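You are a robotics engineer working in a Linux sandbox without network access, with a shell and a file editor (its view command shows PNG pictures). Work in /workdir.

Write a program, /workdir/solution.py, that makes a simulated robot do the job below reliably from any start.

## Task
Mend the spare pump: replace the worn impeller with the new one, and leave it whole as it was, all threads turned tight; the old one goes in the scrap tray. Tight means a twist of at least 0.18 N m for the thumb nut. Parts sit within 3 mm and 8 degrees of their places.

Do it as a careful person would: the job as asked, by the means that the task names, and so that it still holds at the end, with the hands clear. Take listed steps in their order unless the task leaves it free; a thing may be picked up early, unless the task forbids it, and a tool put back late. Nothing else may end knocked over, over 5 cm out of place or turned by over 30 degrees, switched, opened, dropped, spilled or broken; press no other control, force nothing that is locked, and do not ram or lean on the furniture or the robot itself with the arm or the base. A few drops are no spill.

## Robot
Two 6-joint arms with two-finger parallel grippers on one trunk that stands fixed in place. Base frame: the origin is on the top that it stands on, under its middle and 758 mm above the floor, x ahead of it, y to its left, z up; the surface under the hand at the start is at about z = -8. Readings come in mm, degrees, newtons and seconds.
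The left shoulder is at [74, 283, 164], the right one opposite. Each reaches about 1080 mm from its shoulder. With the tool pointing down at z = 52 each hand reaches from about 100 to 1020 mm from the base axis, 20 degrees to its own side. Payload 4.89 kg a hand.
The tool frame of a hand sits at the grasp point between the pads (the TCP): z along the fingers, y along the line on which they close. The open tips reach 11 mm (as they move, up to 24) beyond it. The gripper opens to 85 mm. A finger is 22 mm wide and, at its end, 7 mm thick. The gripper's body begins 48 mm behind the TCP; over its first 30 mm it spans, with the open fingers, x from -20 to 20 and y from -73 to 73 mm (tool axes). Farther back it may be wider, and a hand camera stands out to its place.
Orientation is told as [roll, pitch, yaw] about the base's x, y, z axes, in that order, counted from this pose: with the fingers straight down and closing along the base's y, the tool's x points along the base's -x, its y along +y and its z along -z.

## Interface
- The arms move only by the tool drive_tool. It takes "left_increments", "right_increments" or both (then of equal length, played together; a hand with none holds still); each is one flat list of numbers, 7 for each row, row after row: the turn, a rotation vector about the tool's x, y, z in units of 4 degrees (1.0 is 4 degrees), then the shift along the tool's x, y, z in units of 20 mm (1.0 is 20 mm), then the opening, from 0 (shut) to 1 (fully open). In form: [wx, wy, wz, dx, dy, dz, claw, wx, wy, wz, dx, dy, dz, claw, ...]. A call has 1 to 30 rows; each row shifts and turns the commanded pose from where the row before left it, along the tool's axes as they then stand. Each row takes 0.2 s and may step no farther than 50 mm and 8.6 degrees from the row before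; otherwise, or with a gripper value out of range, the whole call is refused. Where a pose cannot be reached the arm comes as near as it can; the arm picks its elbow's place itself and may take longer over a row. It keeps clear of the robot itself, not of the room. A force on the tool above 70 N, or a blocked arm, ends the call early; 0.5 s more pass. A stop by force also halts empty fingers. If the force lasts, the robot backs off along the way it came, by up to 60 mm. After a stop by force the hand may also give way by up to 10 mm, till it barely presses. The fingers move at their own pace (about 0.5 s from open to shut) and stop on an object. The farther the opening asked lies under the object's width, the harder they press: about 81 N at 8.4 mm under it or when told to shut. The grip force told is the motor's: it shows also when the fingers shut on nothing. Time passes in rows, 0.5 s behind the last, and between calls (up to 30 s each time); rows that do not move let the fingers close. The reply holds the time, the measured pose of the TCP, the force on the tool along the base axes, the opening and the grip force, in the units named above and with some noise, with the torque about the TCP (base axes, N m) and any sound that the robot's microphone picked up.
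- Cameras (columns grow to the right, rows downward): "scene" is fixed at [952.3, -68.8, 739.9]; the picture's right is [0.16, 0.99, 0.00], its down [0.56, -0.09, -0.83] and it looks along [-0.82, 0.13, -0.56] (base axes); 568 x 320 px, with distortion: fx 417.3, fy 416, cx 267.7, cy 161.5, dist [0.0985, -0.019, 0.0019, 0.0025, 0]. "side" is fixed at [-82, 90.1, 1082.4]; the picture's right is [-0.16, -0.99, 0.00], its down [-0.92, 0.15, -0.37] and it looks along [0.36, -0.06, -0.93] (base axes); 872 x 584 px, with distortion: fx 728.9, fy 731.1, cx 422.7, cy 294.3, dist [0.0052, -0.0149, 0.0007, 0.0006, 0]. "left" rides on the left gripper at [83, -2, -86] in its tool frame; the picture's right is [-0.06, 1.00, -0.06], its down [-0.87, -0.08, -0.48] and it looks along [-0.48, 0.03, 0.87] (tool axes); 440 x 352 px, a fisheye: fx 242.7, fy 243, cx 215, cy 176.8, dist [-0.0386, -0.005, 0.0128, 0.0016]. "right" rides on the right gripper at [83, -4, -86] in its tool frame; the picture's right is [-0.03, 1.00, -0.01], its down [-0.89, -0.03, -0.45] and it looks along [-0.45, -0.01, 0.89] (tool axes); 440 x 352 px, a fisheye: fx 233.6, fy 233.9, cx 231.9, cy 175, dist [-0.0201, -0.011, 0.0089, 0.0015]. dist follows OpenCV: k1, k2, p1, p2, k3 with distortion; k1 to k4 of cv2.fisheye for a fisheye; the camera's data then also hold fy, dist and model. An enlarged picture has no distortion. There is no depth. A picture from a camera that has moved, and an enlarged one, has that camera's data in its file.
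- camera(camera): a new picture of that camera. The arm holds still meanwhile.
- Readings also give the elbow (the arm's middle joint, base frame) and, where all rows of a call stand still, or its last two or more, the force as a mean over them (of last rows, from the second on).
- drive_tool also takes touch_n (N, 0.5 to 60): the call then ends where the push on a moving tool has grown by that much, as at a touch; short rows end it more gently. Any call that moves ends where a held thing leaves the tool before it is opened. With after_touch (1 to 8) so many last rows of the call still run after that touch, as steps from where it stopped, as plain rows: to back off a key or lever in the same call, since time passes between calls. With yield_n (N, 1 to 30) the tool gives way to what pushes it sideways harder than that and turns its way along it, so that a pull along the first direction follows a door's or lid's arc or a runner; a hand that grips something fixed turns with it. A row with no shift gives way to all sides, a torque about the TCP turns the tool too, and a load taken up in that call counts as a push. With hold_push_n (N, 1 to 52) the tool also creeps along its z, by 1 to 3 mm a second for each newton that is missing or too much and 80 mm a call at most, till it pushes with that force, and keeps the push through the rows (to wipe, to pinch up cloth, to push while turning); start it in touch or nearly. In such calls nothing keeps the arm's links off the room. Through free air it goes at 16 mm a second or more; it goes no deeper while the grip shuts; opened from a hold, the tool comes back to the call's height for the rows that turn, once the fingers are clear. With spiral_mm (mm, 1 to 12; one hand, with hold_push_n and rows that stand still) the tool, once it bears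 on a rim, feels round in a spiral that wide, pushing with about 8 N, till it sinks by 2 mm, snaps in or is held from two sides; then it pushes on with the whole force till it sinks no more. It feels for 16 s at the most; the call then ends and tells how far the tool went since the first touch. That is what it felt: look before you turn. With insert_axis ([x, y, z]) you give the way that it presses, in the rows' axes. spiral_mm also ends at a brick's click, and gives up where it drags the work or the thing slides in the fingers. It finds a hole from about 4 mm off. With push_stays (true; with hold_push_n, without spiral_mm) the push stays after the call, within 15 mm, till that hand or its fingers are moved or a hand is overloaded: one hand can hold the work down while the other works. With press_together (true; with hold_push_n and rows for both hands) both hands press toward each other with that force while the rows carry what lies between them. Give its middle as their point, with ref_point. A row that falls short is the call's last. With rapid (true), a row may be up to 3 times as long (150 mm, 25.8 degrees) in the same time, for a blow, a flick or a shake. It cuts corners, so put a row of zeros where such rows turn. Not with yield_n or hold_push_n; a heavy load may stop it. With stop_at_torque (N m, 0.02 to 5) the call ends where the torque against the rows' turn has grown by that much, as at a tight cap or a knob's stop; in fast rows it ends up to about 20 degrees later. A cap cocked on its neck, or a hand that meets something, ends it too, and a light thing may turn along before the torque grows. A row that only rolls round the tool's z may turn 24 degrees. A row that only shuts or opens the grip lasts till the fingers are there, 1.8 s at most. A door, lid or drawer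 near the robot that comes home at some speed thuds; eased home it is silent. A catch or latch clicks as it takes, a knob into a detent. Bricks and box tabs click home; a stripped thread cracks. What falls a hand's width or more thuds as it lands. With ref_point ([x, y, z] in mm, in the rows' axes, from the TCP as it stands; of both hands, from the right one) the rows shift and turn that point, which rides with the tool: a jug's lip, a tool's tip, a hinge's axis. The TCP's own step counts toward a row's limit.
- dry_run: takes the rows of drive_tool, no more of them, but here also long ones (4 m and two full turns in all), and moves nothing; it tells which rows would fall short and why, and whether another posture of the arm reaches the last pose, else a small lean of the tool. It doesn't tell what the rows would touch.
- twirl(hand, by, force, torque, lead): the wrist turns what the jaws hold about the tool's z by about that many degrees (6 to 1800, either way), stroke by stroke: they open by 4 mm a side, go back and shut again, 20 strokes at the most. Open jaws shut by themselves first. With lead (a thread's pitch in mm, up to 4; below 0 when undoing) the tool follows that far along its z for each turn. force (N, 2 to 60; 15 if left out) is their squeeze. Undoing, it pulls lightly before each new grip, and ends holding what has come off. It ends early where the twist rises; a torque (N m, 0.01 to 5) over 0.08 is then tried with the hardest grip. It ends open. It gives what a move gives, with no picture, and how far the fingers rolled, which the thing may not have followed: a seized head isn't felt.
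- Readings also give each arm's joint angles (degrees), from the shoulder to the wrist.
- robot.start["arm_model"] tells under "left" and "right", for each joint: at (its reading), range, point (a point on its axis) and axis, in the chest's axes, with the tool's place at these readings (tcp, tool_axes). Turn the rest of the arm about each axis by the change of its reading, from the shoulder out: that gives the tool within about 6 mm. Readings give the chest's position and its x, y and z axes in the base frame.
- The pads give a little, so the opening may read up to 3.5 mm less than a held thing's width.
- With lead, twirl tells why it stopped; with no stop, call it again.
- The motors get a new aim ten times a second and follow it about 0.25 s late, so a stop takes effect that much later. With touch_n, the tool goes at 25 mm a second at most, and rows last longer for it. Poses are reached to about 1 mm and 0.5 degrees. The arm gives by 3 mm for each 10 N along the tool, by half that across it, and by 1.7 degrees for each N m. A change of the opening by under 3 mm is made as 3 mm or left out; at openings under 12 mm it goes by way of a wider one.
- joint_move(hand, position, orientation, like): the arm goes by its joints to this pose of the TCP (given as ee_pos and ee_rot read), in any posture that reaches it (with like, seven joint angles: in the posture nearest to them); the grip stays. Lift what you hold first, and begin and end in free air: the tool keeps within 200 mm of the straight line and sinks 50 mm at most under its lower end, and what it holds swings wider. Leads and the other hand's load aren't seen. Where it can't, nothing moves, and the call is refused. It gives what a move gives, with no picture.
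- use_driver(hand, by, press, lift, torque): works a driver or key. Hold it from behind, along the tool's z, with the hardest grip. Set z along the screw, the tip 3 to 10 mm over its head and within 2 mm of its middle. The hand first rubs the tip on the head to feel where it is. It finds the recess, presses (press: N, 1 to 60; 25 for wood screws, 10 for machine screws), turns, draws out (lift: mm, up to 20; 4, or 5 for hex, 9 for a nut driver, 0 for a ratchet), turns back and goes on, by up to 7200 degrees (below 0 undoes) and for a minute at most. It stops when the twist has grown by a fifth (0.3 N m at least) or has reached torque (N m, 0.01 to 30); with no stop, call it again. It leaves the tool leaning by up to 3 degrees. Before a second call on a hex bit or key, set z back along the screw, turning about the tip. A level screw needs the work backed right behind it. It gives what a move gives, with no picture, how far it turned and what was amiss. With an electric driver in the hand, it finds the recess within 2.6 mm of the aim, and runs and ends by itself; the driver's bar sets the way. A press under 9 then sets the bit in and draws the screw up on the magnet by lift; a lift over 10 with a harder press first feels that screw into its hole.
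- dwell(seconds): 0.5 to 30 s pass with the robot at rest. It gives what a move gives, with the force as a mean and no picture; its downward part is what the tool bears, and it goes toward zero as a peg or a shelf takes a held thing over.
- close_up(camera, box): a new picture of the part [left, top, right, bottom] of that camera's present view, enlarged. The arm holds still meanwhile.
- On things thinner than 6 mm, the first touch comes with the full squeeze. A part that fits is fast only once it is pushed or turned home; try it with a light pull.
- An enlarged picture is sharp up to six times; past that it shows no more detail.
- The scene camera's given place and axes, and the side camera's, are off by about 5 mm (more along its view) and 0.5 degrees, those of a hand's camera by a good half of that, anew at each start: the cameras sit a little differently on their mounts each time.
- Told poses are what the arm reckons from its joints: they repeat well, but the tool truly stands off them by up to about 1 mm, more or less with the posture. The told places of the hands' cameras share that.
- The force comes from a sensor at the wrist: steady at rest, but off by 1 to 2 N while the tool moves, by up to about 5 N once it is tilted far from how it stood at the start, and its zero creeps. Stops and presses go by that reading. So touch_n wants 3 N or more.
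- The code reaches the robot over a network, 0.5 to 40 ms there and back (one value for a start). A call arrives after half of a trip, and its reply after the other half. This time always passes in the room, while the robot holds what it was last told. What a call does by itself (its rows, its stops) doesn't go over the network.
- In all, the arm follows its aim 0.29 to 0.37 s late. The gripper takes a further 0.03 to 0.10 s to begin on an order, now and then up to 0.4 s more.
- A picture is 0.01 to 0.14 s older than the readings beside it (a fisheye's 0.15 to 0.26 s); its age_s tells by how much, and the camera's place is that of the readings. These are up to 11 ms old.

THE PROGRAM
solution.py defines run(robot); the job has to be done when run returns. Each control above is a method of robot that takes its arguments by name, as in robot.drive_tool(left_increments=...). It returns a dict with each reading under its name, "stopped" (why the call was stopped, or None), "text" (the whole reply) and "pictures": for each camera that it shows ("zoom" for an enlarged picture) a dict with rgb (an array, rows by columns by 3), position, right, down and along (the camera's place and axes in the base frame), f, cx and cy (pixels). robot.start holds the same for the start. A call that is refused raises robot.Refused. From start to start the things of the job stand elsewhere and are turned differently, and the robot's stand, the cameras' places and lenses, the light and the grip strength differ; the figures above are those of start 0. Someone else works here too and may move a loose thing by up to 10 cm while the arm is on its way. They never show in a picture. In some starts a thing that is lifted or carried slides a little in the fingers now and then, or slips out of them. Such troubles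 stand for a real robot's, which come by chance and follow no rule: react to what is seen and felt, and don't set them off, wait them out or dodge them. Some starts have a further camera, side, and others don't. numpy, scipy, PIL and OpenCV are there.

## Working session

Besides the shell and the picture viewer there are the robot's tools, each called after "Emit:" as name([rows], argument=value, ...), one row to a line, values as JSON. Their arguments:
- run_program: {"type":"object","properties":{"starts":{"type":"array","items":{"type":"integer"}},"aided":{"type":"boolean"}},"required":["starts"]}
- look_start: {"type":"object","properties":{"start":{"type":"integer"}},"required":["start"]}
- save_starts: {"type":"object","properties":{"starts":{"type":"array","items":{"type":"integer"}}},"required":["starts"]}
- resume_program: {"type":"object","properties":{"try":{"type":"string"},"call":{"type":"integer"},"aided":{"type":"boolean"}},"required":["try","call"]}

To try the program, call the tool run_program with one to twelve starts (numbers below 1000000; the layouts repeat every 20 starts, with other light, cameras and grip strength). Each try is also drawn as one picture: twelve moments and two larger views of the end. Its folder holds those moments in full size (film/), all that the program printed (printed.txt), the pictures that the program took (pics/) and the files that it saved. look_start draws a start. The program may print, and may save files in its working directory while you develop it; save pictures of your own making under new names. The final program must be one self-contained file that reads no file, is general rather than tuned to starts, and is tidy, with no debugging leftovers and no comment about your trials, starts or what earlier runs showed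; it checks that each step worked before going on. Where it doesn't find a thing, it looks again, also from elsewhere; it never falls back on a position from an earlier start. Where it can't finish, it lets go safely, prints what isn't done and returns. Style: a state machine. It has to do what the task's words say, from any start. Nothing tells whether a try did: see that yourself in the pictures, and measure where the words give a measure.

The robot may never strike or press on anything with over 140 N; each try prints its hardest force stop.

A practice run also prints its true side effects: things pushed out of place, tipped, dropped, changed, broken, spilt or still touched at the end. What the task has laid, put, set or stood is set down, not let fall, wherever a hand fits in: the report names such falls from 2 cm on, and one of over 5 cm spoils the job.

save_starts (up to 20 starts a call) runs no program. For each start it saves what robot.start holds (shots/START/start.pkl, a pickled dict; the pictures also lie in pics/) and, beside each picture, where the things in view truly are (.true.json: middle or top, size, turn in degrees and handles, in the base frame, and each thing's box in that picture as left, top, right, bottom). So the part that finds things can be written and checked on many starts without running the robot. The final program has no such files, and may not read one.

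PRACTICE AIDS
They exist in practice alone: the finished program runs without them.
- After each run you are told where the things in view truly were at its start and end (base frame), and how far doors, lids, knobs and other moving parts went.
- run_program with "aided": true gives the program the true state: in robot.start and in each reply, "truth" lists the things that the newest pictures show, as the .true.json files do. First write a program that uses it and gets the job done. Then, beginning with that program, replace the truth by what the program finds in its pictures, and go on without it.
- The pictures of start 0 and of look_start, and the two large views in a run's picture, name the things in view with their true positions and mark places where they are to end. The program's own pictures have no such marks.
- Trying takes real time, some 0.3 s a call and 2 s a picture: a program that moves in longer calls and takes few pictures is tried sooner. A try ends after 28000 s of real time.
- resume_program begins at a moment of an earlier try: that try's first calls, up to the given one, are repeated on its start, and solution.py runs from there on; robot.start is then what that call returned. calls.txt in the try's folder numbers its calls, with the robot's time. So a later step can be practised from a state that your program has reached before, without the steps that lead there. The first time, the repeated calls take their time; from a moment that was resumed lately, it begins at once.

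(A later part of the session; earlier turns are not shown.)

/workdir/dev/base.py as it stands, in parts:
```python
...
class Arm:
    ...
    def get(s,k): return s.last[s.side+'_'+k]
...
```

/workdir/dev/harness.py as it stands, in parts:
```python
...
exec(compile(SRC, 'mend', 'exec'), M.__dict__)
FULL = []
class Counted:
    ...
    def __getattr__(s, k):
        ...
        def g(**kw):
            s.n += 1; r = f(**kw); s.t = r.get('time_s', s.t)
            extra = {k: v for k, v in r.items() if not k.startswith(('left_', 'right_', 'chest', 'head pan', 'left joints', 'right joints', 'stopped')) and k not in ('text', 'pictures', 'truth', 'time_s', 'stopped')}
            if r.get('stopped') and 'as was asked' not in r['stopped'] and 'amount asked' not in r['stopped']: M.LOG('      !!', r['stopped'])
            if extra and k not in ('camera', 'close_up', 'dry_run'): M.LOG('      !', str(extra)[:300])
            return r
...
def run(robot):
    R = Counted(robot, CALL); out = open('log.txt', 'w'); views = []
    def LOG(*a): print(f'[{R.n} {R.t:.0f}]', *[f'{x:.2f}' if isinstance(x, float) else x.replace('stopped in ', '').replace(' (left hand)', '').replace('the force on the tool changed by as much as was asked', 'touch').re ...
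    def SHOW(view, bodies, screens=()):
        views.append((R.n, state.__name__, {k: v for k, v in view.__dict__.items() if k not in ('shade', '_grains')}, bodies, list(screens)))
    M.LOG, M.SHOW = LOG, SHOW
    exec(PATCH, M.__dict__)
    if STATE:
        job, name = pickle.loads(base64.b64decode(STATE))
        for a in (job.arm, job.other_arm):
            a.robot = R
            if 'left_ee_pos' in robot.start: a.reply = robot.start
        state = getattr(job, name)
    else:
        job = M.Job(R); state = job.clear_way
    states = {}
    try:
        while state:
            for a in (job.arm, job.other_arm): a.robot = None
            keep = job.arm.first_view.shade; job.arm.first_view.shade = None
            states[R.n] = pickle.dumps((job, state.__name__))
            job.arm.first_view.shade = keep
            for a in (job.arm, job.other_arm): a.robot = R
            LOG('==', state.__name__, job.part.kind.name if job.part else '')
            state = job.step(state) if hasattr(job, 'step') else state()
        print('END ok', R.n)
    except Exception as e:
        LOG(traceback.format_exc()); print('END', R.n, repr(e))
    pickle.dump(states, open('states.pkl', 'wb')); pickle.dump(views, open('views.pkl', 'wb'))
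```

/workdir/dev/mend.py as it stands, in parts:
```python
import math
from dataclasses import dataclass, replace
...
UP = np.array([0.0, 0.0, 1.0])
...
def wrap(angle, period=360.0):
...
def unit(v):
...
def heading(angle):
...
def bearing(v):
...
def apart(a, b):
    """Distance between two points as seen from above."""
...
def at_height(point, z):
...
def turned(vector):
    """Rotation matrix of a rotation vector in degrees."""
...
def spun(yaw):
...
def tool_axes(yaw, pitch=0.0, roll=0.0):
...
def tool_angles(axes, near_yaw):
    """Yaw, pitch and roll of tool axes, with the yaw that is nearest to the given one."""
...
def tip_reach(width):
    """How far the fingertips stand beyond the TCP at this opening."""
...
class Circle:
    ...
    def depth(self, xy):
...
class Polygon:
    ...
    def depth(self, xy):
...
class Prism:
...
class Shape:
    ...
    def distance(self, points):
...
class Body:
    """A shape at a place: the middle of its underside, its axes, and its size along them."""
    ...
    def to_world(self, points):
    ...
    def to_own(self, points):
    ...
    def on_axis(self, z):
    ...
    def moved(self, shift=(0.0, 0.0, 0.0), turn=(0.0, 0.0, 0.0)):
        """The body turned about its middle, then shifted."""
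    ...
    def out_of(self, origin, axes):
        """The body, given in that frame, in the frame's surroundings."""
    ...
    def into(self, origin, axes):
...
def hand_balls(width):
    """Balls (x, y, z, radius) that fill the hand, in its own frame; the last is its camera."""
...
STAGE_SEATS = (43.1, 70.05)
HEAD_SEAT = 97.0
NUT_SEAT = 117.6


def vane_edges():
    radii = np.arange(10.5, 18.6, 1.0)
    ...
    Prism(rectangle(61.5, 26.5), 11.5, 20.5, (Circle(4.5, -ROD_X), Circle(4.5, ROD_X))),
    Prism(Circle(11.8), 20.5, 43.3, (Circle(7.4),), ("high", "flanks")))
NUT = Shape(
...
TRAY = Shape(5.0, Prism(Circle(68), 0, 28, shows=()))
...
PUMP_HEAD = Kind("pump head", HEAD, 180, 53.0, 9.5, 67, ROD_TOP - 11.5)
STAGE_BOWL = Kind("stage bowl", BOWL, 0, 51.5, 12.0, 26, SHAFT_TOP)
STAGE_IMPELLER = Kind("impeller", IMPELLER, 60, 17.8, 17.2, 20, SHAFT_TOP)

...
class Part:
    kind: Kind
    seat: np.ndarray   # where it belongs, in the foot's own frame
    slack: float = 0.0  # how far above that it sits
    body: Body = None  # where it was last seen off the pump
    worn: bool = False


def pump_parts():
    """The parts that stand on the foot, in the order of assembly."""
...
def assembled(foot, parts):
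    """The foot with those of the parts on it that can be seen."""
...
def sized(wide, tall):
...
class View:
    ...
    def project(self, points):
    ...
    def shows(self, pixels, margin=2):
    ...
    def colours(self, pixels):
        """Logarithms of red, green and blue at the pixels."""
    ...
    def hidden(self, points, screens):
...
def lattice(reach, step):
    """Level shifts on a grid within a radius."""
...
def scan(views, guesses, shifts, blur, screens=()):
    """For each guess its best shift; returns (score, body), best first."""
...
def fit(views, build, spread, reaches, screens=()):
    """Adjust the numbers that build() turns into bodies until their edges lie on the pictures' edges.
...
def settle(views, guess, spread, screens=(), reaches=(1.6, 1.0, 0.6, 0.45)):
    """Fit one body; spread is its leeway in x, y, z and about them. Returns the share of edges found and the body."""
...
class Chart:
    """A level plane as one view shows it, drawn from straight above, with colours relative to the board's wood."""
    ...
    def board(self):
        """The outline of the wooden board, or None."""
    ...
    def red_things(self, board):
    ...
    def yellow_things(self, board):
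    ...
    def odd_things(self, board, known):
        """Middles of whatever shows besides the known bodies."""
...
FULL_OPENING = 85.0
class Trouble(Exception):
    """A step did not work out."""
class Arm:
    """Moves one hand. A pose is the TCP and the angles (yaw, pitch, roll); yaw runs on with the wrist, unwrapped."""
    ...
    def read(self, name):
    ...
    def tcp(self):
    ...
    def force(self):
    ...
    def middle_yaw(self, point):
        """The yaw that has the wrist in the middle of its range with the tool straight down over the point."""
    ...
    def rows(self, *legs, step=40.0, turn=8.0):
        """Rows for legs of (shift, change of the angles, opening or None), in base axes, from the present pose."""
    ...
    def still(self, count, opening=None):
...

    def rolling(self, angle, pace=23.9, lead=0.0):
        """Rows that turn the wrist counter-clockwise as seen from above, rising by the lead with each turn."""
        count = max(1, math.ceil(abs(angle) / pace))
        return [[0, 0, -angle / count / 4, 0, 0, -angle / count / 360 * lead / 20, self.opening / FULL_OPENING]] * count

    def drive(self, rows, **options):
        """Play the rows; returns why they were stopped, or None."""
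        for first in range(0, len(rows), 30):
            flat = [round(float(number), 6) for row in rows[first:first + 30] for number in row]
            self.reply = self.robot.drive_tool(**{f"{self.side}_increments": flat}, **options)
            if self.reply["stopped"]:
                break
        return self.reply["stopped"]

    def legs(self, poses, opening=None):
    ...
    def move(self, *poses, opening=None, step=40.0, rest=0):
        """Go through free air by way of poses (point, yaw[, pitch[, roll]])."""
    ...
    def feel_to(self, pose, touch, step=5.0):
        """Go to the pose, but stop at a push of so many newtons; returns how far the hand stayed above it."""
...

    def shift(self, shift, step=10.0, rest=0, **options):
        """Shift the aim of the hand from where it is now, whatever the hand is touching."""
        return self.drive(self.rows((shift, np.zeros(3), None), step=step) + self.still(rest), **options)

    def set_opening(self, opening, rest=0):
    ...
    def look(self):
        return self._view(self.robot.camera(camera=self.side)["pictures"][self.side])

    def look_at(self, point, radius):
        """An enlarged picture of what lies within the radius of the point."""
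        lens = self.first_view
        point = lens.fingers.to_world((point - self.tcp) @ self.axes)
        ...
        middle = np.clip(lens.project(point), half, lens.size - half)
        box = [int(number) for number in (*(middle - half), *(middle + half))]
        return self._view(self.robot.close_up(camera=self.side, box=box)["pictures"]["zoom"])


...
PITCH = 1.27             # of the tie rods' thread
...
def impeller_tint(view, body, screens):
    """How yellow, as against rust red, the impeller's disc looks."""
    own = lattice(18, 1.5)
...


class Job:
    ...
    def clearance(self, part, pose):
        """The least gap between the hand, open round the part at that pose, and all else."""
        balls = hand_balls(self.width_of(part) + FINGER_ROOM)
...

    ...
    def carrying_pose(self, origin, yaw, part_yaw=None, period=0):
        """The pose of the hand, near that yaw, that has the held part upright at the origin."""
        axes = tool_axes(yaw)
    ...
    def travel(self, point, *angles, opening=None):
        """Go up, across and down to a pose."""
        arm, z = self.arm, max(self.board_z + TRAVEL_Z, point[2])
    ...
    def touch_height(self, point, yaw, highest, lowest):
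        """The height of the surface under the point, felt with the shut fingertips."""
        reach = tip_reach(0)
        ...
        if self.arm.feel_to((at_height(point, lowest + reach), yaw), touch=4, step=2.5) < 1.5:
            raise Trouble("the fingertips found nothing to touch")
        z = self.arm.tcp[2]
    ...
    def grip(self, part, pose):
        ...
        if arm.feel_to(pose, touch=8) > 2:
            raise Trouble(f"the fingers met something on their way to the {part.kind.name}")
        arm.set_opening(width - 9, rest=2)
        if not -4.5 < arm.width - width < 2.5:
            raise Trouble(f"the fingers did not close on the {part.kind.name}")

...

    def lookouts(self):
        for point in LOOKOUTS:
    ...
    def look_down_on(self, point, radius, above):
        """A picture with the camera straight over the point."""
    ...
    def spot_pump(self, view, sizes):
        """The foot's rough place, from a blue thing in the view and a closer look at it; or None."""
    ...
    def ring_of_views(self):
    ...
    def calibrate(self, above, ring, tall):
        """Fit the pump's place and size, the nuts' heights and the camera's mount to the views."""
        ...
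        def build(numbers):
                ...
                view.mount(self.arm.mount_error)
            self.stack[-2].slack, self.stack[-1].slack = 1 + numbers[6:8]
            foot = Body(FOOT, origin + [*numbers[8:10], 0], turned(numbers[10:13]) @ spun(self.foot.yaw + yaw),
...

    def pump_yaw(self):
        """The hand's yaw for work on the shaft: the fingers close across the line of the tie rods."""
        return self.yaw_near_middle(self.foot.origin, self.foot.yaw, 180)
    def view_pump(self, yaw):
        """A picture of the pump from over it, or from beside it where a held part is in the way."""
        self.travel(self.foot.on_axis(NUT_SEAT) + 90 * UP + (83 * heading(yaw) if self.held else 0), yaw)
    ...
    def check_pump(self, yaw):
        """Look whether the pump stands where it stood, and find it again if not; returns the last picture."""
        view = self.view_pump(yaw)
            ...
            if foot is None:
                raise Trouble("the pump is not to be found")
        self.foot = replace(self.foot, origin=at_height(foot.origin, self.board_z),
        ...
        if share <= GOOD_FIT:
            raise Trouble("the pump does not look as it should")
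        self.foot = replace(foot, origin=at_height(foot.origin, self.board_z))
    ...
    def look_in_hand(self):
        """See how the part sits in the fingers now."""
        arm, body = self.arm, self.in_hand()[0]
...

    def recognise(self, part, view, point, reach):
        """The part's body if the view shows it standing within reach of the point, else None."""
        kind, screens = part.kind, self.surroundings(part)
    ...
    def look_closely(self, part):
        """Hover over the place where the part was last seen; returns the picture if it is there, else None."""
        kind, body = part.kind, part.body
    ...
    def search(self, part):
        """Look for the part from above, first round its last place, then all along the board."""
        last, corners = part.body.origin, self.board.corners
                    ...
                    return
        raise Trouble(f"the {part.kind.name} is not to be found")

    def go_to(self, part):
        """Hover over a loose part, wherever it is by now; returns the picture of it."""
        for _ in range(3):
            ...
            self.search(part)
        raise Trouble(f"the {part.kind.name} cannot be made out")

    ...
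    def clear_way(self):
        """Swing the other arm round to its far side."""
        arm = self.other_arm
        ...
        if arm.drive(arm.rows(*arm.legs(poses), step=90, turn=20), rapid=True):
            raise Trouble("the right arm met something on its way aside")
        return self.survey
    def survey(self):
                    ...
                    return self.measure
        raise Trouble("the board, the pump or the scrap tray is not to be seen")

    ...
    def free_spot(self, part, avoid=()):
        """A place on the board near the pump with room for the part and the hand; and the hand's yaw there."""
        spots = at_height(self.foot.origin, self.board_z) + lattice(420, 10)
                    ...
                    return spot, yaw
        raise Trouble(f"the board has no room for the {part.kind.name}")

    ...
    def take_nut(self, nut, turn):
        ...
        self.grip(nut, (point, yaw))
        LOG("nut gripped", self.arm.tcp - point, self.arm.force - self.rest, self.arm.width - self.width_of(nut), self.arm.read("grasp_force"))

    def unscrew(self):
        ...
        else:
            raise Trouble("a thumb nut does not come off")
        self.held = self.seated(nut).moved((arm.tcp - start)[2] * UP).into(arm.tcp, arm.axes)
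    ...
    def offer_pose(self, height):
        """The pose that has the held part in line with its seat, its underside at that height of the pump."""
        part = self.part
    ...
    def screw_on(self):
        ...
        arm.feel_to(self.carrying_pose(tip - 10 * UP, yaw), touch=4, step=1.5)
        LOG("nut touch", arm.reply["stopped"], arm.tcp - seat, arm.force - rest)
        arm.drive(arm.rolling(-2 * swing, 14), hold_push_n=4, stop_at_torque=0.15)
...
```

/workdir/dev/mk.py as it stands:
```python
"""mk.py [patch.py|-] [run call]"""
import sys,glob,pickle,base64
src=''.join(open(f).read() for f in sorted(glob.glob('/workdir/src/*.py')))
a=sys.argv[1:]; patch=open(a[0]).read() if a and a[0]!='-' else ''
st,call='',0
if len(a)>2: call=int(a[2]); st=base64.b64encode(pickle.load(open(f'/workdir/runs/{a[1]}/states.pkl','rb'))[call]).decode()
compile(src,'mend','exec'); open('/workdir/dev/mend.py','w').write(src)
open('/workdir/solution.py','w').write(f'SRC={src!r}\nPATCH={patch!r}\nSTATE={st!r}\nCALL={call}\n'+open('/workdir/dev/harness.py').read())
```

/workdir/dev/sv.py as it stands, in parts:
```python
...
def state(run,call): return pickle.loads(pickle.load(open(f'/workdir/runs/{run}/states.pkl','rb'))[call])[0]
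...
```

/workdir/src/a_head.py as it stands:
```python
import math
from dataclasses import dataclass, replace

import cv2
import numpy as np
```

```bash
cd /workdir && cp -r src dev/src_v1 && python3 - <<'E'
import re
def sub(f,a,b,n=1):
    s=open(f).read(); assert s.count(a)>=1,(f,a); open(f,'w').write(s.replace(a,b) if n==0 else s.replace(a,b,n))
c='src/c_parts.py'
sub(c,'NUT_SEAT = 117.6\n','NUT_SEAT = 117.6\nPUMP_TOP = 141.7\nPITCH = 1.26           # of the tie rods\' thread\n')
sub(c,'Prism(Circle(11.8), 20.5, 43.3,','Prism(Circle(11.8), 20.5, 44.0,')
sub(c,'''    slack: float = 0.0  # how far above that it sits
    body: Body = None  # where it was last seen off the pump
    worn: bool = False
''','''    slack: float = 0.0  # how far above that it sits
    body: Body = None   # where it was last seen off the pump
    tint: float = None  # of an impeller
    tight: bool = False  # of a nut
    setbacks: int = 0
''')
sub(c,'    seat: np.ndarray   # where','    seat: np.ndarray    # where')
e='src/e_arm.py'
sub(e,'''    def drive(self, rows, **options):''','''    def _call(self, control, **arguments):
        try:
            return getattr(self.robot, control)(**arguments)
        except self.robot.Refused as refusal:
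            raise Trouble(f"the robot refused {control}: {refusal}") from refusal

    def drive(self, rows, **options):''')
sub(e,'self.robot.drive_tool(**{f"{self.side}_increments": flat}, **options)','self._call("drive_tool", **{f"{self.side}_increments": flat}, **options)')
sub(e,'self.robot.camera(camera=self.side)','self._call("camera", camera=self.side)')
sub(e,'self.robot.close_up(camera=self.side, box=box)','self._call("close_up", camera=self.side, box=box)')
sub(e,'''    def shift(self, shift, step=10.0, rest=0, **options):
        """Shift the aim of the hand from where it is now, whatever the hand is touching."""
        return self.drive(self.rows((shift, np.zeros(3), None), step=step) + self.still(rest), **options)
''','''    def shift(self, shift, step=5.0, rest=0, **options):
        """Shift the aim of the hand from where it is now, whatever the hand is touching."""
        return self.drive(self.shifting(shift, step) + self.still(rest), **options)
''')
sub(e,'''    def rolling(self''','''    def shifting(self, shift, step=15.0):
        return self.rows((shift, np.zeros(3), None), step=step)

    def rolling(self''')
s=open('src/f_job.py').read()
a=s.index('    def lookouts(self):'); b=s.index('    def pump_yaw(self):')
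keep=s[a:b].replace('self.stack[-2].slack, self.stack[-1].slack','self.nuts[0].slack, self.nuts[1].slack')
open('dev/keep.txt','w').write(keep)
E
cat > src/f_job.py <<'E'
# ---------------------------------------------------------------- the job

TRAVEL_Z = 215.0         # above the board: whatever is held clears the pump
LOOSE_TOP = 54.0         # above the board: no loose part is taller
LOOKOUTS = ((290, 0, 410), (330, 150, 400), (330, -150, 400), (400, 0, 430))
GOOD_FIT = 0.6           # share of a body's edges that has to be found in place
FINGER_ROOM = 13.0       # how much wider than a part the fingers open
HARD, LIGHT = 9.0, 4.5   # how far under a part's width the fingers are driven
TIGHT = 0.26             # N m
WORN_TINT = 0.25         # how much less yellow than the new impeller the worn one is
MOST_SETBACKS = 6        # for each part


def impeller_tint(view, body, screens):
    """How yellow, as against rust red, the impeller's disc looks."""
    own = lattice(18, 1.5)
    points = body.to_world(own[np.linalg.norm(own, axis=1) > 11] + 10 * UP)
    pixels = view.project(points)
    pixels = pixels[view.shows(pixels) & ~view.hidden(points, screens)]
    if len(pixels) < 20:
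        raise Trouble("too little of the impeller shows")
    red, green, blue = view.colours(pixels)
    return float(np.median(2 * green - red - blue))


class Job:
    def __init__(self, robot):
        self.arm, self.other_arm = Arm(robot, "left"), Arm(robot, "right")
        self.board, self.board_z = None, 0.0
        self.foot = self.tray = self.overview = None
        self.brassy = []               # places where the new impeller may lie
        self.parts = pump_parts()      # what belongs on the foot
        self.nuts = self.parts[-2:]
        self.fitted = len(self.parts)  # how many of the parts are on it
        self.keep = 0                  # how many of them may stay there
        self.spare = Part(STAGE_IMPELLER, None)
        self.loose = [self.spare]      # what lies on the board or is in the hand
        self.worn = None
        self.part = self.spare         # what is being worked on
        self.held = None               # its body in the frame of the hand

    # ------------------------------------------------------------ what is where

    @property
    def stack(self):
        return self.parts[:self.fitted]

    @property
    def pump(self):
        return assembled(self.foot, self.stack)

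    def in_hand(self):
        return [self.held.out_of(self.arm.tcp, self.arm.axes)] if self.held else []

    def gripping(self):
        return -4.0 < self.arm.width - self.width_of(self.part) < 3.0 and self.arm.read("grasp_force") > 8

    def seated(self, part):
        return Body(part.kind.shape, self.foot.to_world(part.seat) + part.slack * UP, self.foot.axes, self.foot.scale)

    def standing(self, kind, point, yaw):
        return Body(kind.shape, at_height(point, self.board_z), spun(yaw), self.foot.scale)

    def surroundings(self, part):
        return [*self.pump.whole, self.tray, *(other.body for other in self.loose if other is not part and other.body)]

    def clearance(self, part, pose):
        """The least gap between the hand, open round the part at that pose, and all else."""
        balls = hand_balls(self.width_of(part) + FINGER_ROOM)
        centres = pose[0] + balls[:, :3] @ tool_axes(*pose[1:]).T
        gaps = [(body.shape.distance(body.to_own(centres)) - balls[:, 3]).min() for body in self.surroundings(part)]
        return min(*gaps, self.board.depth(centres[-1, :2]) + 45)

    def width_of(self, part):
        return part.kind.width * self.foot.scale[0]

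    def grip_point(self, part, body):
        return body.on_axis(part.kind.tips) + tip_reach(self.width_of(part)) * UP

    def yaw_near_middle(self, point, yaw, period=360.0):
        middle = self.arm.middle_yaw(point)
        return middle + wrap(yaw - middle, period)

    def pump_yaw(self):
        """The hand's yaw for work on the shaft: the fingers close across the line of the tie rods."""
        return self.yaw_near_middle(self.foot.origin, self.foot.yaw, 180)

    def grip_yaw(self, part, body):
        point = self.grip_point(part, body)
        turns = (body.yaw, body.yaw + 180) if part.kind is PUMP_HEAD else range(0, 360, 15)
        yaws = [yaw for yaw in (self.yaw_near_middle(point, turn) for turn in turns)
                if abs(yaw - self.arm.middle_yaw(point)) < self.arm.wrist_range - 8]
        return max(yaws, key=lambda yaw: min(self.clearance(part, (point, yaw)), 22) - 0.01 * abs(yaw - self.pump_yaw()))

    def carrying_pose(self, origin, yaw, part_yaw=None, period=0):
        """The pose of the hand, near that yaw, that has the held part upright at the origin."""
        axes = tool_axes(yaw)
        axis = axes @ self.held.axes[:, 2]
        axes = turned(unit(np.cross(axis, UP)) * math.degrees(math.acos(np.clip(axis[2], -1, 1)))) @ axes
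        if period:
            axes = spun(wrap(part_yaw - bearing(axes @ self.held.axes[:, 0]), period)) @ axes
        return (origin - axes @ self.held.origin, *tool_angles(axes, yaw))

    def offer_pose(self, height, yaw):
        """The pose that has the held part in line with its seat, its underside at that height of the pump."""
        origin = self.foot.to_world([*self.part.seat[:2], height])
        return self.carrying_pose(origin, yaw, self.foot.yaw, self.part.kind.symmetry)

    def above_seat(self):
        return self.in_hand()[0].origin[2] - self.foot.to_world(self.part.seat)[2]

    def free_spot(self, part, avoid=()):
        """A place on the board near the pump with room for the part and the hand; and the hand's yaw there."""
        spots = at_height(self.foot.origin, self.board_z) + lattice(420, 10)
        room = np.min([body.shape.distance(body.to_own(spots + 5 * UP)) for body in self.surroundings(part)]
                      + [np.linalg.norm((spots - point)[:, :2], axis=1) - 30 for point in avoid], 0) - part.kind.radius
        edge = self.board.depth(spots[:, :2]) - part.kind.radius
        reach = [np.linalg.norm((spots - arm.base)[:, :2], axis=1) for arm in (self.arm, self.other_arm)]
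        cost = (np.linalg.norm(spots - self.foot.origin, axis=1)
                + 10 * np.maximum(42 - room, 0) + 10 * np.maximum(22 - edge, 0))
        usable = np.flatnonzero((room > 12) & (edge > 0) & (reach[0] > 270) & (reach[1] > 200))
        for spot in spots[usable[np.argsort(cost[usable])]][:300]:
            point = self.grip_point(part, self.standing(part.kind, spot, 0.0))
            for turn in sorted(range(-135, 136, 15), key=abs):
                yaw = self.arm.middle_yaw(spot) + turn
                if self.clearance(part, (point, yaw)) > 18:
                    return spot, yaw
        raise Trouble(f"the board has no room for the {part.kind.name}")

    # ------------------------------------------------------------ moving

    def travel(self, point, *angles, opening=None):
        """Go up, across and down to a pose."""
        arm, z = self.arm, max(self.board_z + TRAVEL_Z, point[2])
        poses = [(at_height(arm.tcp, z), *arm.angles)] if arm.tcp[2] < z - 5 else []
        if max(z, arm.tcp[2]) > point[2] + 5:
            poses.append((at_height(point, max(z, arm.tcp[2])), *angles))
        arm.move(*poses, (np.asarray(point, float), *angles), opening=opening, rest=2)

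    def touch_height(self, point, yaw, highest, lowest):
        """The height of the surface under the point, felt with the shut fingertips."""
        reach = tip_reach(0)
        self.travel(at_height(point, highest + reach), yaw, opening=0)
        if self.arm.feel_to((at_height(point, lowest + reach), yaw), touch=4, step=2.5) < 1.5:
            raise Trouble("the fingertips found nothing to touch")
        z = self.arm.tcp[2] - reach
        self.arm.shift(20 * UP, step=20)
        return z

    def grip(self, pose):
        """From above it, take the part."""
        arm, part = self.arm, self.part
        if arm.feel_to(pose, touch=8) > 2:
            raise Trouble(f"the fingers met something on their way to the {part.kind.name}")
        arm.set_opening(self.width_of(part) - HARD, rest=2)
        LOG("  grip", arm.tcp - pose[0], arm.force, arm.width - self.width_of(part), arm.read("grasp_force"))
        if not self.gripping():
            raise Trouble(f"the fingers did not close on the {part.kind.name}")

    def let_go(self):
        arm = self.arm
        self.held = None
        if arm.drive(arm.still(2, self.width_of(self.part) + FINGER_ROOM) + arm.shifting(45 * UP)):
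            raise Trouble(f"the fingers did not come clear of the {self.part.kind.name}")

    def put_down(self, spot, yaw):
        """Stand the held part on the spot; False, with the part still held, if something is in the way."""
        arm, part = self.arm, self.part
        self.travel(*self.carrying_pose(spot + LOOSE_TOP * UP, yaw))
        self.look_in_hand()
        if arm.feel_to(self.carrying_pose(spot + 10 * UP, yaw), touch=6) < 3:
            arm.feel_to(self.carrying_pose(spot - 14 * UP, yaw), touch=4, step=2.5)
        self.require_hold()
        part.body = self.in_hand()[0]
        LOG("  put", spot, part.body.origin - spot)
        if part.body.origin[2] - spot[2] > 7:
            return False
        self.let_go()
        return True

    def require_hold(self):
        if not self.gripping():
            raise Trouble(f"the {self.part.kind.name} slipped out of the fingers")

    def take_off(self, body):
        """Note that the topmost part, at that place, now goes with the hand."""
        self.held = body.into(self.arm.tcp, self.arm.axes)
        self.fitted -= 1
        self.loose.append(self.part)

    def leave_on(self):
        """Note that the held part now belongs to the pump."""
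        self.held = None
        self.fitted += 1
        self.loose.remove(self.part)

    def take_nut(self, turn):
        """Grip a nut on its rod, with the wrist that far from its middle; returns the force and twist felt before."""
        arm, nut = self.arm, self.part
        point = self.grip_point(nut, self.seated(nut))
        yaw = arm.middle_yaw(point) + turn
        self.travel(point + 24 * UP, yaw, opening=self.width_of(nut) + FINGER_ROOM)
        idle = arm.force[2], arm.twist
        self.grip((point, yaw))
        return idle

    def next_grip(self, turn):
        """Rows that open the fingers, wind the wrist to that far from its middle and take the nut lightly."""
        arm, width = self.arm, self.width_of(self.part)
        return (arm.still(1, width + 9) + arm.rolling(arm.middle_yaw(arm.tcp) + turn - arm.yaw)
                + arm.still(1) + arm.still(1, width - LIGHT))

    def wring(self, angle):
        """Turn the gripped nut slowly by a few degrees; returns how far the pump turned along."""
        arm = self.arm
        arm.drive(arm.rolling(angle, 2.5), stop_at_torque=1.2)
        rod = self.seated(self.part).origin
        view = arm.look_at(rod, 85)

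        def swung(numbers):
            return self.pump.out_of(rod - spun(numbers[0]) @ rod + [*numbers[1:], 0.0], spun(numbers[0]))

        turns = np.linspace(0, angle, 9)
        turn = max(turns, key=lambda turn: scan([view], [swung([turn, 0, 0])], lattice(1, 1), 0.6)[0][0])
        numbers, share = fit([view], lambda n: swung(n + [turn, 0, 0]).whole, [1.5, 0.5, 0.5], (1.0, 0.6))
        foot = swung(numbers + [turn, 0, 0]); SHOW(view, foot.whole)
        LOG("  wring", angle, arm.reply["stopped"], "twist", arm.twist, "pump", turn + numbers[0], share, numbers[1:], arm.force)
        self.foot = swung([turn + numbers[0], 0, 0])
        return abs(turn + numbers[0])

    def feel_slack(self, nut):
        """Touch the nut's top to learn how far it still is from its seat."""
        top = self.seated(nut).top
        nut.slack += self.touch_height(top, self.pump_yaw(), top[2] + 8, top[2] - 10) - top[2]
        LOG("  slack", nut.slack)

    # ------------------------------------------------------------ looking

E
cat dev/keep.txt >> src/f_job.py
cat >> src/f_job.py <<'E'
    def view_pump(self, yaw):
        """A picture of the pump from over it, or from beside it where a held part is in the way."""
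        self.travel(self.foot.on_axis(NUT_SEAT) + 90 * UP + (83 * heading(yaw) if self.held else 0), yaw)
        top = self.seated(self.stack[-1]).top[2] if self.stack else self.foot.on_axis(STAGE_SEATS[0])[2]
        return self.arm.look_at(at_height(self.foot.origin, top - 10), 78)

    def fit_pump(self, views):
        """The foot as the views show it near its last place, or None. The topmost part may sit askew."""
        for count in sorted({self.fitted, max(self.fitted - 1, 0)}, reverse=True):
            screens = [*self.in_hand(), *map(self.seated, self.stack[count:])]
            guesses = [assembled(self.foot, self.parts[:count]).moved(turn=turn * UP) for turn in (-6, -3, 0, 3, 6)]
            guess = scan(views, guesses, lattice(8, 1.0), 1.0, screens)[0][1]
            share, foot = settle(views, guess, [2, 2, 0.3, 0.01, 0.01, 3], screens)
            LOG("  pump", count, share, foot.origin - self.foot.origin, wrap(foot.yaw - self.foot.yaw)); SHOW(views[-1], foot.whole, screens)
            if share > GOOD_FIT:
                return foot
        return None

    def check_pump(self, turn=0.0):
        """Look whether the pump stands where it stood, and find it again if not; returns the last picture."""
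        view = self.view_pump(self.pump_yaw() + turn)
        foot = self.fit_pump([view])
        if foot and apart(foot.origin, self.foot.origin) < 0.8 and abs(wrap(foot.yaw - self.foot.yaw)) < 0.6:
            return view
        foot = foot or next(filter(None, (self.spot_pump(view, [self.foot.scale])[0] for view in self.lookouts())), None)
        if foot is None:
            raise Trouble("the pump is not to be found")
        self.foot = replace(self.foot, origin=at_height(foot.origin, self.board_z),
                            axes=self.foot.axes @ spun(wrap(foot.yaw - self.foot.yaw, 180)))
        middle = self.arm.middle_yaw(self.foot.origin)
        views = [self.view_pump(middle + turn) for turn in (-90, 90)]
        foot = self.fit_pump(views)
        if foot is None:
            raise Trouble("the pump does not look as it should")
        self.foot = replace(foot, origin=at_height(foot.origin, self.board_z))
        return views[-1]

    def find_on_pump(self, part, view):
        """The part's body if the view shows it on its seat, or askew anywhere above that; else None."""
        seated = self.seated(part)
        screens = assembled(self.foot, [other for other in self.stack if other is not part]).whole
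        share, body = settle([view], seated, [0.5, 0.5, 0.2, 0.1, 0.1, 3 if part.kind.symmetry else 0.01], screens)
        LOG("  on pump", share, body.origin - seated.origin, wrap(body.yaw - seated.yaw))
        if share > GOOD_FIT:
            return body
        heights = np.arange(-part.slack, part.kind.entry - part.seat[2] + 2, 1.5)
        shifts = np.vstack([lattice(3, 1.5) + z * UP for z in heights])
        guesses = [seated.moved(turn=tilt) for tilt in lattice(5, 5)]
        share, body = max((settle([view], guess, [2, 2, 2, 4, 4, 3 if part.kind.symmetry else 0.01], screens)
                           for _, guess in scan([view], guesses, shifts, 1.0, screens)[:3]), key=lambda result: result[0])
        LOG("  askew", share, body.origin - seated.origin, body.tilt); SHOW(view, [body], screens)
        return body if share > GOOD_FIT else None

    def look_in_hand(self):
        """See how the part sits in the fingers now."""
        self.require_hold()
        arm, kind, body, screens = self.arm, self.part.kind, self.in_hand()[0], self.pump.whole
        view = arm.look_at(body.middle, min(kind.radius, 55) + 16)
        spin = 2 if kind.symmetry else 0.01
        share, seen = settle([view], body, [1, 1, 0.3, 0.3, 0.3, spin], screens)
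        guesses = [body.moved(turn=tilt * arm.axes[:, 1]) for tilt in range(-24, 25, 6)]
        slid_share, slid = max((settle([view], guess, [1.5, 1.5, 1.5, 3, 3, 2 * spin], screens) for _, guess in
                                scan([view], guesses, lattice(12, 1.0)[:, [0, 2, 1]] @ arm.axes.T, 0.6, screens)[:2]),
                               key=lambda result: result[0])
        LOG("  in hand", share, (seen.origin - body.origin) @ arm.axes, seen.tilt, wrap(seen.yaw - body.yaw), "slid", slid_share, (slid.origin - body.origin) @ arm.axes, slid.tilt, "w", arm.width - self.width_of(self.part))
        if slid_share > share + 0.1:
            seen = slid; LOG("  SLID")
        SHOW(view, [seen], screens)
        self.held = seen.into(arm.tcp, arm.axes)

    def recognise(self, part, view, point, reach):
        """The part's body if the view shows it standing within reach of the point, else None."""
        kind, screens = part.kind, self.surroundings(part)
        guesses = [self.standing(kind, point, turn) for turn in kind.turns(5)]
        fits = [settle([view], body, [2, 2, 0.4, 0.01, 0.01, 4 if kind.symmetry else 0.01], screens)
                for _, body in scan([view], guesses, lattice(reach, 1.0), 0.8, screens)[:2]]
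        share, body = max(fits, key=lambda result: result[0])
        LOG("  recognise", share, body.origin, body.origin - at_height(point, self.board_z), body.yaw); SHOW(view, [body], screens)
        return body if share > GOOD_FIT else None

    def look_closely(self, part):
        """Hover over the place where the part was last seen; returns the picture if it is there, else None."""
        kind, body = part.kind, part.body
        self.travel(self.grip_point(part, body) + (kind.shape.height - kind.tips + 38) * UP, self.grip_yaw(part, body),
                    opening=self.width_of(part) + FINGER_ROOM + 12)
        view = self.arm.look_at(body.middle, kind.radius + 24)
        seen = self.recognise(part, view, body.origin, 22)
        part.body = seen or body
        return seen and view

    def search(self, part):
        """Look for the part from above, first round its last place, then all along the board."""
        last, corners = part.body.origin, self.board.corners
        ends = max(((corners[k] + corners[k + 1], corners[k - 1] + corners[k - 2]) for k in (0, 1)), key=lambda pair: apart(*pair))
        stations = [(ends[0] * share + ends[1] * (1 - share)) / 2 for share in (0.2, 0.5, 0.75)]
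        for station in [last, *sorted(stations, key=lambda station: apart(station, last))]:
            view = self.look_down_on(at_height(station, self.board_z), 210, TRAVEL_Z + 30)
            points = Chart(view, self.board_z + 10).odd_things(self.board, self.surroundings(part))
            LOG("  search", station, np.round(points)[:, :2].tolist() if points else None); SHOW(view, self.surroundings(part))
            for point in sorted(points, key=lambda point: apart(point, last) - 3 * min(self.board.depth(point[:2]), 0))[:4]:
                body = self.recognise(part, self.arm.look_at(point, part.kind.radius + 30), point, 24)
                if body:
                    part.body = body
                    return
        raise Trouble(f"the {part.kind.name} is not to be found")

    def go_to(self, part):
        """Hover over a loose part, wherever it is by now; returns the picture of it."""
        for _ in range(3):
            view = self.look_closely(part)
            if view:
                return view
            self.search(part)
        raise Trouble(f"the {part.kind.name} cannot be made out")

    def find_tray(self):
        for view in itertools.chain([self.look_down_on(self.tray.origin, 170, TRAVEL_Z + 20)], self.lookouts()):
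            for point in Chart(view, self.board_z + 22).red_things(self.board)[:1]:
                LOG("  tray", point, apart(point, self.tray.origin))
                self.tray = replace(self.tray, origin=at_height(point, self.board_z))
                return
        raise Trouble("the scrap tray is not to be found")

    # ------------------------------------------------------------ the states; each returns the next one

    def clear_way(self):
        """Swing the other arm round to its far side."""
        arm = self.other_arm
        start, radius = bearing(arm.tcp - arm.base), apart(arm.tcp, arm.base)
        twist = arm.yaw - arm.middle_yaw(arm.tcp)
        poses = []
        for share in np.linspace(0, 1, 24):
            point = arm.base + (radius + (540 - radius) * share) * heading(start + (-120 - start) * share)
            poses.append((at_height(point, 430), arm.middle_yaw(point) + twist * (1 - share)))
        if arm.drive(arm.rows(*arm.legs(poses), step=90, turn=20), rapid=True):
            raise Trouble("the right arm met something on its way aside")
        return self.survey

    def survey(self):
        """Find the board, the scrap tray and the pump from high up."""
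        for view in self.lookouts():
            self.board = Chart(view, self.board_z).board() or self.board
            if self.board is None:
                continue
            chart = Chart(view, self.board_z + 15)
            self.brassy = chart.yellow_things(self.board)
            for point in chart.red_things(self.board)[:1]:
                self.tray = Body(TRAY, at_height(point, self.board_z), np.eye(3), np.ones(3))
                self.foot, self.overview = self.spot_pump(view, [sized(0.95, 0.97), sized(1.03, 1.06)])
                if self.foot:
                    return self.measure
        raise Trouble("the board, the pump or the scrap tray is not to be seen")

    def measure(self):
        """Feel the heights of the pump and the board, and look at the pump from all round."""
        centre = self.foot.origin
        top = self.touch_height(centre, self.pump_yaw(), 175, 110)
        spot, yaw = self.free_spot(self.nuts[0], self.brassy)
        self.board_z = self.touch_height(spot, yaw, LOOSE_TOP, -20)
        self.calibrate(self.overview, self.ring_of_views(), (top - self.board_z) / PUMP_TOP)
        self.overview = None
        return self.inspect_spare

    def inspect_spare(self):
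        """Find the new impeller and learn its colour."""
        hint = max(self.brassy, key=lambda point: apart(point, self.foot.origin), default=self.foot.origin)
        self.spare.body = self.standing(STAGE_IMPELLER, hint, 0.0)
        self.search(self.spare)
        view = self.go_to(self.spare)
        self.spare.tint = impeller_tint(view, self.spare.body, [self.spare.body])
        return self.choose

    def choose(self):
        """Decide from what is where what has to be done next."""
        if self.spare.tint is None:
            return self.survey
        if self.worn in self.loose:
            self.part = self.worn
            return self.fetch
        if self.fitted > self.keep:
            self.part = self.stack[-1]
            return self.unscrew if self.part in self.nuts else self.lift_off
        self.keep = len(self.parts)
        for nut in self.nuts:
            if nut in self.stack and nut.slack > 1.0 and not nut.tight:
                self.part = nut
                return self.run_down
        if self.fitted < len(self.parts):
            self.part = self.parts[self.fitted]
            return self.fetch
        slack = [nut for nut in self.nuts if not nut.tight]
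        if slack:
            self.part = max(slack, key=lambda nut: nut.slack)
            return self.tighten
        return self.verify

    def unscrew(self):
        """Crack the nut loose, then turn it stroke by stroke till a light pull meets no thread."""
        arm, nut, swing = self.arm, self.part, self.arm.wrist_range - 2
        self.check_pump()
        idle, _ = self.take_nut(-swing)
        if self.wring(10) > 5:
            raise Trouble("the pump turns along with a thumb nut")
        for either in self.nuts:
            either.tight = False
        while nut.slack < 20:
            turn = arm.middle_yaw(arm.tcp) + swing - arm.yaw
            if arm.drive(arm.rolling(turn, lead=PITCH) + arm.shifting(2.5 * UP) + arm.still(2)):
                raise Trouble("the hand was stopped while it turned a thumb nut")
            nut.slack += PITCH * turn / 360
            if idle - arm.force[2] < 2.8:
                arm.set_opening(self.width_of(nut) - HARD)
                stopped = arm.shift(16 * UP, step=4, touch_n=6)
                LOG("  off", nut.slack, stopped)
                if stopped and self.gripping():
                    break
                self.take_off(self.seated(nut).moved(18.5 * UP))
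                return self.set_aside
            arm.drive(arm.shifting(-2.5 * UP) + self.next_grip(-swing))
        raise Trouble("a thumb nut does not come off")

    def judge(self, impeller, tint):
        """Settle which impeller is the worn one, as soon as the colours tell."""
        impeller.tint = tint
        LOG("  tint", tint, self.spare.tint)
        if tint < self.spare.tint - WORN_TINT or impeller is self.parts[0]:
            self.worn = min((part for part in self.parts if part.tint is not None), key=lambda part: part.tint)
            self.keep = min(self.fitted, self.parts.index(self.worn))

    def lift_off(self):
        """Draw the topmost part off the rods or the shaft."""
        arm, part = self.arm, self.part
        view = self.check_pump(0 if part.kind is PUMP_HEAD else 25)
        body, seen = self.seated(part), self.find_on_pump(part, view)
        if seen and np.linalg.norm(seen.origin - body.origin) > 1.5:
            body = seen
        if part.kind is STAGE_IMPELLER and self.worn is None:
            self.judge(part, impeller_tint(view, body, self.pump.whole))
            if self.fitted <= self.keep:
                return self.choose
        point, yaw = self.grip_point(part, body), self.pump_yaw()
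        clear = max(self.foot.top[2], body.top[2]) + 32
        self.travel(at_height(point, clear), yaw, opening=self.width_of(part) + FINGER_ROOM)
        self.grip((point, yaw))
        self.take_off(body)
        for _ in range(5):
            rise = (part.kind.entry - part.seat[2]) * self.foot.scale[2] + 8 - self.above_seat()
            if rise < 3 or not arm.shift(rise * self.foot.axes[:, 2], touch_n=15):
                return self.discard if part is self.worn else self.set_aside
            self.require_hold()
            LOG("  STUCK", self.above_seat(), arm.force, arm.read("torque"))
            arm.drive(arm.still(8), yield_n=2)
        raise Trouble(f"the {part.kind.name} is stuck")

    def set_aside(self):
        """Stand the held part on a free place of the board."""
        part, taken = self.part, []
        for _ in range(3):
            spot, yaw = self.free_spot(part, taken)
            if self.put_down(spot, yaw):
                part.body = self.standing(part.kind, part.body.origin, part.body.yaw)
                return self.choose
            taken.append(spot)
        raise Trouble(f"wherever the {part.kind.name} was to stand, something was in the way")

    def discard(self):
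        """Stand the worn impeller in the scrap tray, and look whether it is in."""
        self.find_tray()
        spot = self.tray.origin + 4 * UP
        if not self.put_down(spot, self.yaw_near_middle(spot, -90)):
            raise Trouble("the worn impeller did not reach the floor of the tray")
        self.find_tray()
        if apart(spot, self.tray.origin) > 25:
            raise Trouble("the worn impeller is not in the tray")
        self.loose.remove(self.worn)
        self.spare.seat = self.worn.seat
        self.parts[self.parts.index(self.worn)] = self.spare
        return self.choose

    def fetch(self):
        """Pick the part up from the board."""
        arm, part = self.arm, self.part
        self.go_to(part)
        point, yaw = self.grip_point(part, part.body), self.grip_yaw(part, part.body)
        arm.move((at_height(point, arm.tcp[2]), yaw), opening=self.width_of(part) + FINGER_ROOM)
        self.grip((point, yaw))
        self.held = part.body.into(arm.tcp, arm.axes)
        if part is self.worn:
            return self.discard
        return self.start_thread if part in self.nuts else self.fit_on

    def offer(self, yaw):
        """Bring the held part to just over the shaft or the rods."""
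        entry = self.part.kind.entry
        self.travel(*self.offer_pose(entry + 22, yaw))
        self.look_in_hand()
        self.arm.move(self.offer_pose(entry + 7, yaw), rest=2)

    def fit_on(self):
        """Lower the held part over the shaft or the rods and press it onto its seat."""
        arm, part = self.arm, self.part
        self.check_pump()
        self.offer(self.pump_yaw())
        down = -self.foot.axes[:, 2]
        for attempt in range(4):
            if attempt or not arm.shift(17 * down, step=2.5, touch_n=5):
                arm.shift((self.above_seat() + 6) * down, step=3.5, touch_n=22 if part.kind is STAGE_IMPELLER else 10)
            self.require_hold()
            LOG("  lowered", arm.reply["stopped"], self.above_seat(), arm.force, arm.read("torque"))
            if self.above_seat() < 4:
                arm.drive(arm.still(6), hold_push_n=20)
                LOG("  pressed", self.above_seat(), arm.force, arm.read("torque"))
                arm.drive(arm.still(5), hold_push_n=1)
                if self.above_seat() < 1.8:
                    self.leave_on()
                    self.let_go()
                    return self.choose
            if part.kind.symmetry and attempt != 1:
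                sway = 12 if part.kind is STAGE_IMPELLER else 2
                for turn in (sway, -2 * sway, sway):
                    if arm.drive(arm.rolling(turn, sway / 8), hold_push_n=8, stop_at_torque=0.2):
                        break
            else:
                arm.drive(arm.still(4), hold_push_n=10, spiral_mm=3)
            LOG("  WIGGLED", arm.reply["stopped"], self.above_seat())
        raise Trouble(f"the {part.kind.name} does not go onto its seat")

    def start_thread(self):
        """Set the held nut on its rod and turn it till a light pull meets the thread."""
        arm, nut, swing = self.arm, self.part, self.arm.wrist_range - 2
        self.check_pump()
        self.offer(arm.middle_yaw(self.seated(nut).origin) + swing)
        idle = arm.force[2]
        arm.shift(-20 * UP, step=1.5, touch_n=4)
        LOG("  nut touch", self.above_seat())
        for _ in range(2):
            slack = self.above_seat() - PITCH
            arm.drive(arm.rolling(-2 * swing, 14), hold_push_n=4, stop_at_torque=0.2)
            LOG("  first", arm.reply["stopped"], self.above_seat())
            arm.shift(4 * UP, rest=2)
            LOG("  pull", idle - arm.force[2], self.above_seat())
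            self.require_hold()
            if idle - arm.force[2] > 2.8:
                arm.shift(-2.5 * UP)
                nut.slack = slack
                self.leave_on()
                self.let_go()
                return self.run_down
            arm.drive(arm.rolling(arm.middle_yaw(arm.tcp) + swing - arm.yaw) + arm.shifting(-2.5 * UP))
            arm.drive(arm.still(4), hold_push_n=5, spiral_mm=2)
            LOG("  SPIRAL", arm.reply["stopped"], self.above_seat())
        raise Trouble("a thumb nut does not take the thread")

    def run_down(self):
        """Spin the nut down to just short of the head, which one tight nut alone would cock."""
        arm, nut, swing = self.arm, self.part, self.arm.wrist_range - 2
        self.feel_slack(nut)
        while nut.slack > 0.7:
            before = nut.slack
            turn = 360 * 0.9 * (nut.slack - 0.25) / PITCH
            strokes = math.ceil(turn / (2 * swing))
            self.take_nut(turn / strokes / 2)
            for stroke in range(strokes):
                if stroke:
                    arm.drive(self.next_grip(turn / strokes / 2))
                yaw = arm.yaw
                stopped = arm.drive(arm.rolling(-turn / strokes, lead=PITCH), stop_at_torque=0.18)
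                nut.slack += PITCH * (arm.yaw - yaw) / 360
                if stopped:
                    LOG("  STOPPED", stopped, nut.slack)
                    break
            self.let_go()
            LOG("  reckoned", nut.slack)
            self.feel_slack(nut)
            if nut.slack > max(0.7, before - 0.2):
                return self.jammed
        return self.choose

    def jammed(self):
        """The nut goes no farther. Well short of its seat it has to come off again, and so may the head."""
        nut = self.part
        if nut.slack < 2.0:
            return self.tighten
        self.keep = self.parts.index(nut) if nut.setbacks % 2 == 0 else len(self.parts) - 3
        raise Trouble("a thumb nut stops short of its seat")

    def tighten(self):
        """Give the nut a quarter turn; where it bears on the head, go on till it holds the twist."""
        arm, nut = self.arm, self.part
        self.check_pump()
        _, idle = self.take_nut(90)
        yaw = arm.yaw
        if arm.drive(arm.rolling(-90, 6, lead=PITCH), stop_at_torque=0.15):
            LOG("  bears", arm.yaw - yaw, idle)
            dragged = held = 0
            while yaw - arm.yaw < 150 and dragged < 3 and held < 2:
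                dragged += self.wring(-7)
                held += arm.twist - idle > TIGHT
            nut.tight = held > 0
        nut.slack += PITCH * (arm.yaw - yaw) / 360
        LOG("  turned", arm.yaw - yaw, nut.tight)
        self.let_go()
        if not nut.tight and nut.slack < -1.5:
            raise Trouble("a thumb nut does not get tight")
        return self.choose

    def verify(self):
        """Look at the whole pump and feel whether both nuts are down."""
        self.check_pump()
        for nut in self.nuts:
            self.feel_slack(nut)
        return self.retreat

    def recover(self):
        """After a trouble, get the hand into free air and see to what it holds or has lost."""
        arm, part = self.arm, self.part
        holding = self.held is not None and self.gripping()
        lost = self.held is not None and not holding
        if lost:
            part.body, self.held = self.standing(part.kind, self.in_hand()[0].origin, 0.0), None
        if not holding:
            arm.set_opening(arm.width + 10)
        arm.shift(max(self.board_z + TRAVEL_Z - arm.tcp[2], 0.0) * UP, touch_n=16)
        if holding:
            return self.set_aside
        return self.find_lost if lost else self.choose

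    def find_lost(self):
        """Look for a part that has left the fingers: it may have fallen back onto the pump."""
        part = self.part
        view = self.check_pump(25)
        if self.fitted < len(self.parts) and part is self.parts[self.fitted]:
            body = self.find_on_pump(part, view)
            if body:
                self.leave_on()
                self.keep = min(self.keep, self.fitted - 1)
                if part in self.nuts:
                    part.slack += body.origin[2] - self.seated(part).origin[2]
                return self.choose
        self.search(part)
        return self.choose

    def retreat(self):
        self.travel(np.array(LOOKOUTS[0], float), 0.0, opening=FULL_OPENING)
        return None

    def give_up(self):
        print("Not done")
        return self.retreat

    def step(self, state):
        try:
            return state()
        except Trouble as trouble:
            print(f"{state.__name__}: {trouble}"); LOG("TROUBLE", str(trouble))
            self.part.setbacks += 1
            if state == self.retreat:
                return None
            return self.recover if self.part.setbacks <= MOST_SETBACKS else self.give_up
E
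sed -i 's/^import math/import itertools\nimport math/' src/a_head.py
sed -i 's/STAGE_IMPELLER = Kind("impeller", IMPELLER, 60, 17.8,/STAGE_IMPELLER = Kind("impeller", IMPELLER, 60, 19.0,/' src/c_parts.py
python3 - <<'E'
s=open('/workdir/dev/harness.py').read()
s=s.replace("{k: v for k, v in view.__dict__.items() if k not in ('shade', '_grains')}","{k: cv2.imencode('.png', v)[1].tobytes() if k == 'rgb' else v for k, v in view.__dict__.items() if k not in ('shade', '_grains')}")
s=s.replace("s.t = r.get('time_s', s.t)\n","s.t = r.get('time_s', s.t)\n            if r.get('truth'): TRUTH[s.n] = [{k: v for k, v in t.items() if k in ('name', 'centre', 'yaw', 'tilt')} for t in r['truth']]\n")
s=s.replace("FULL = []","TRUTH = {}").replace("pickle.dump(views, open('views.pkl', 'wb'))","pickle.dump(views, open('views.pkl', 'wb')); pickle.dump(TRUTH, open('truth.pkl', 'wb'))")
open('/workdir/dev/harness.py','w').write(s)
E
echo 'MOST_SETBACKS=2' > dev/p_few.py; python3 dev/mk.py dev/p_few.py; python3 -m pyflakes dev/mend.py 2>/dev/null | grep -v "LOG\|SHOW"; df -h /workdir | tail -1; du -sh runs/015_start0; grep -n "truth" dev/base.py
```

```text
/dev/vda        252G  2.5G   79G   3% /
114M	runs/015_start0
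9:def tr(r,name): return [(t['name'],t['centre'],t['yaw'],t['tilt'],t['foot_top_z']) for t in r.get('truth',[]) if name in t['name'] and 'centre' in t]
```

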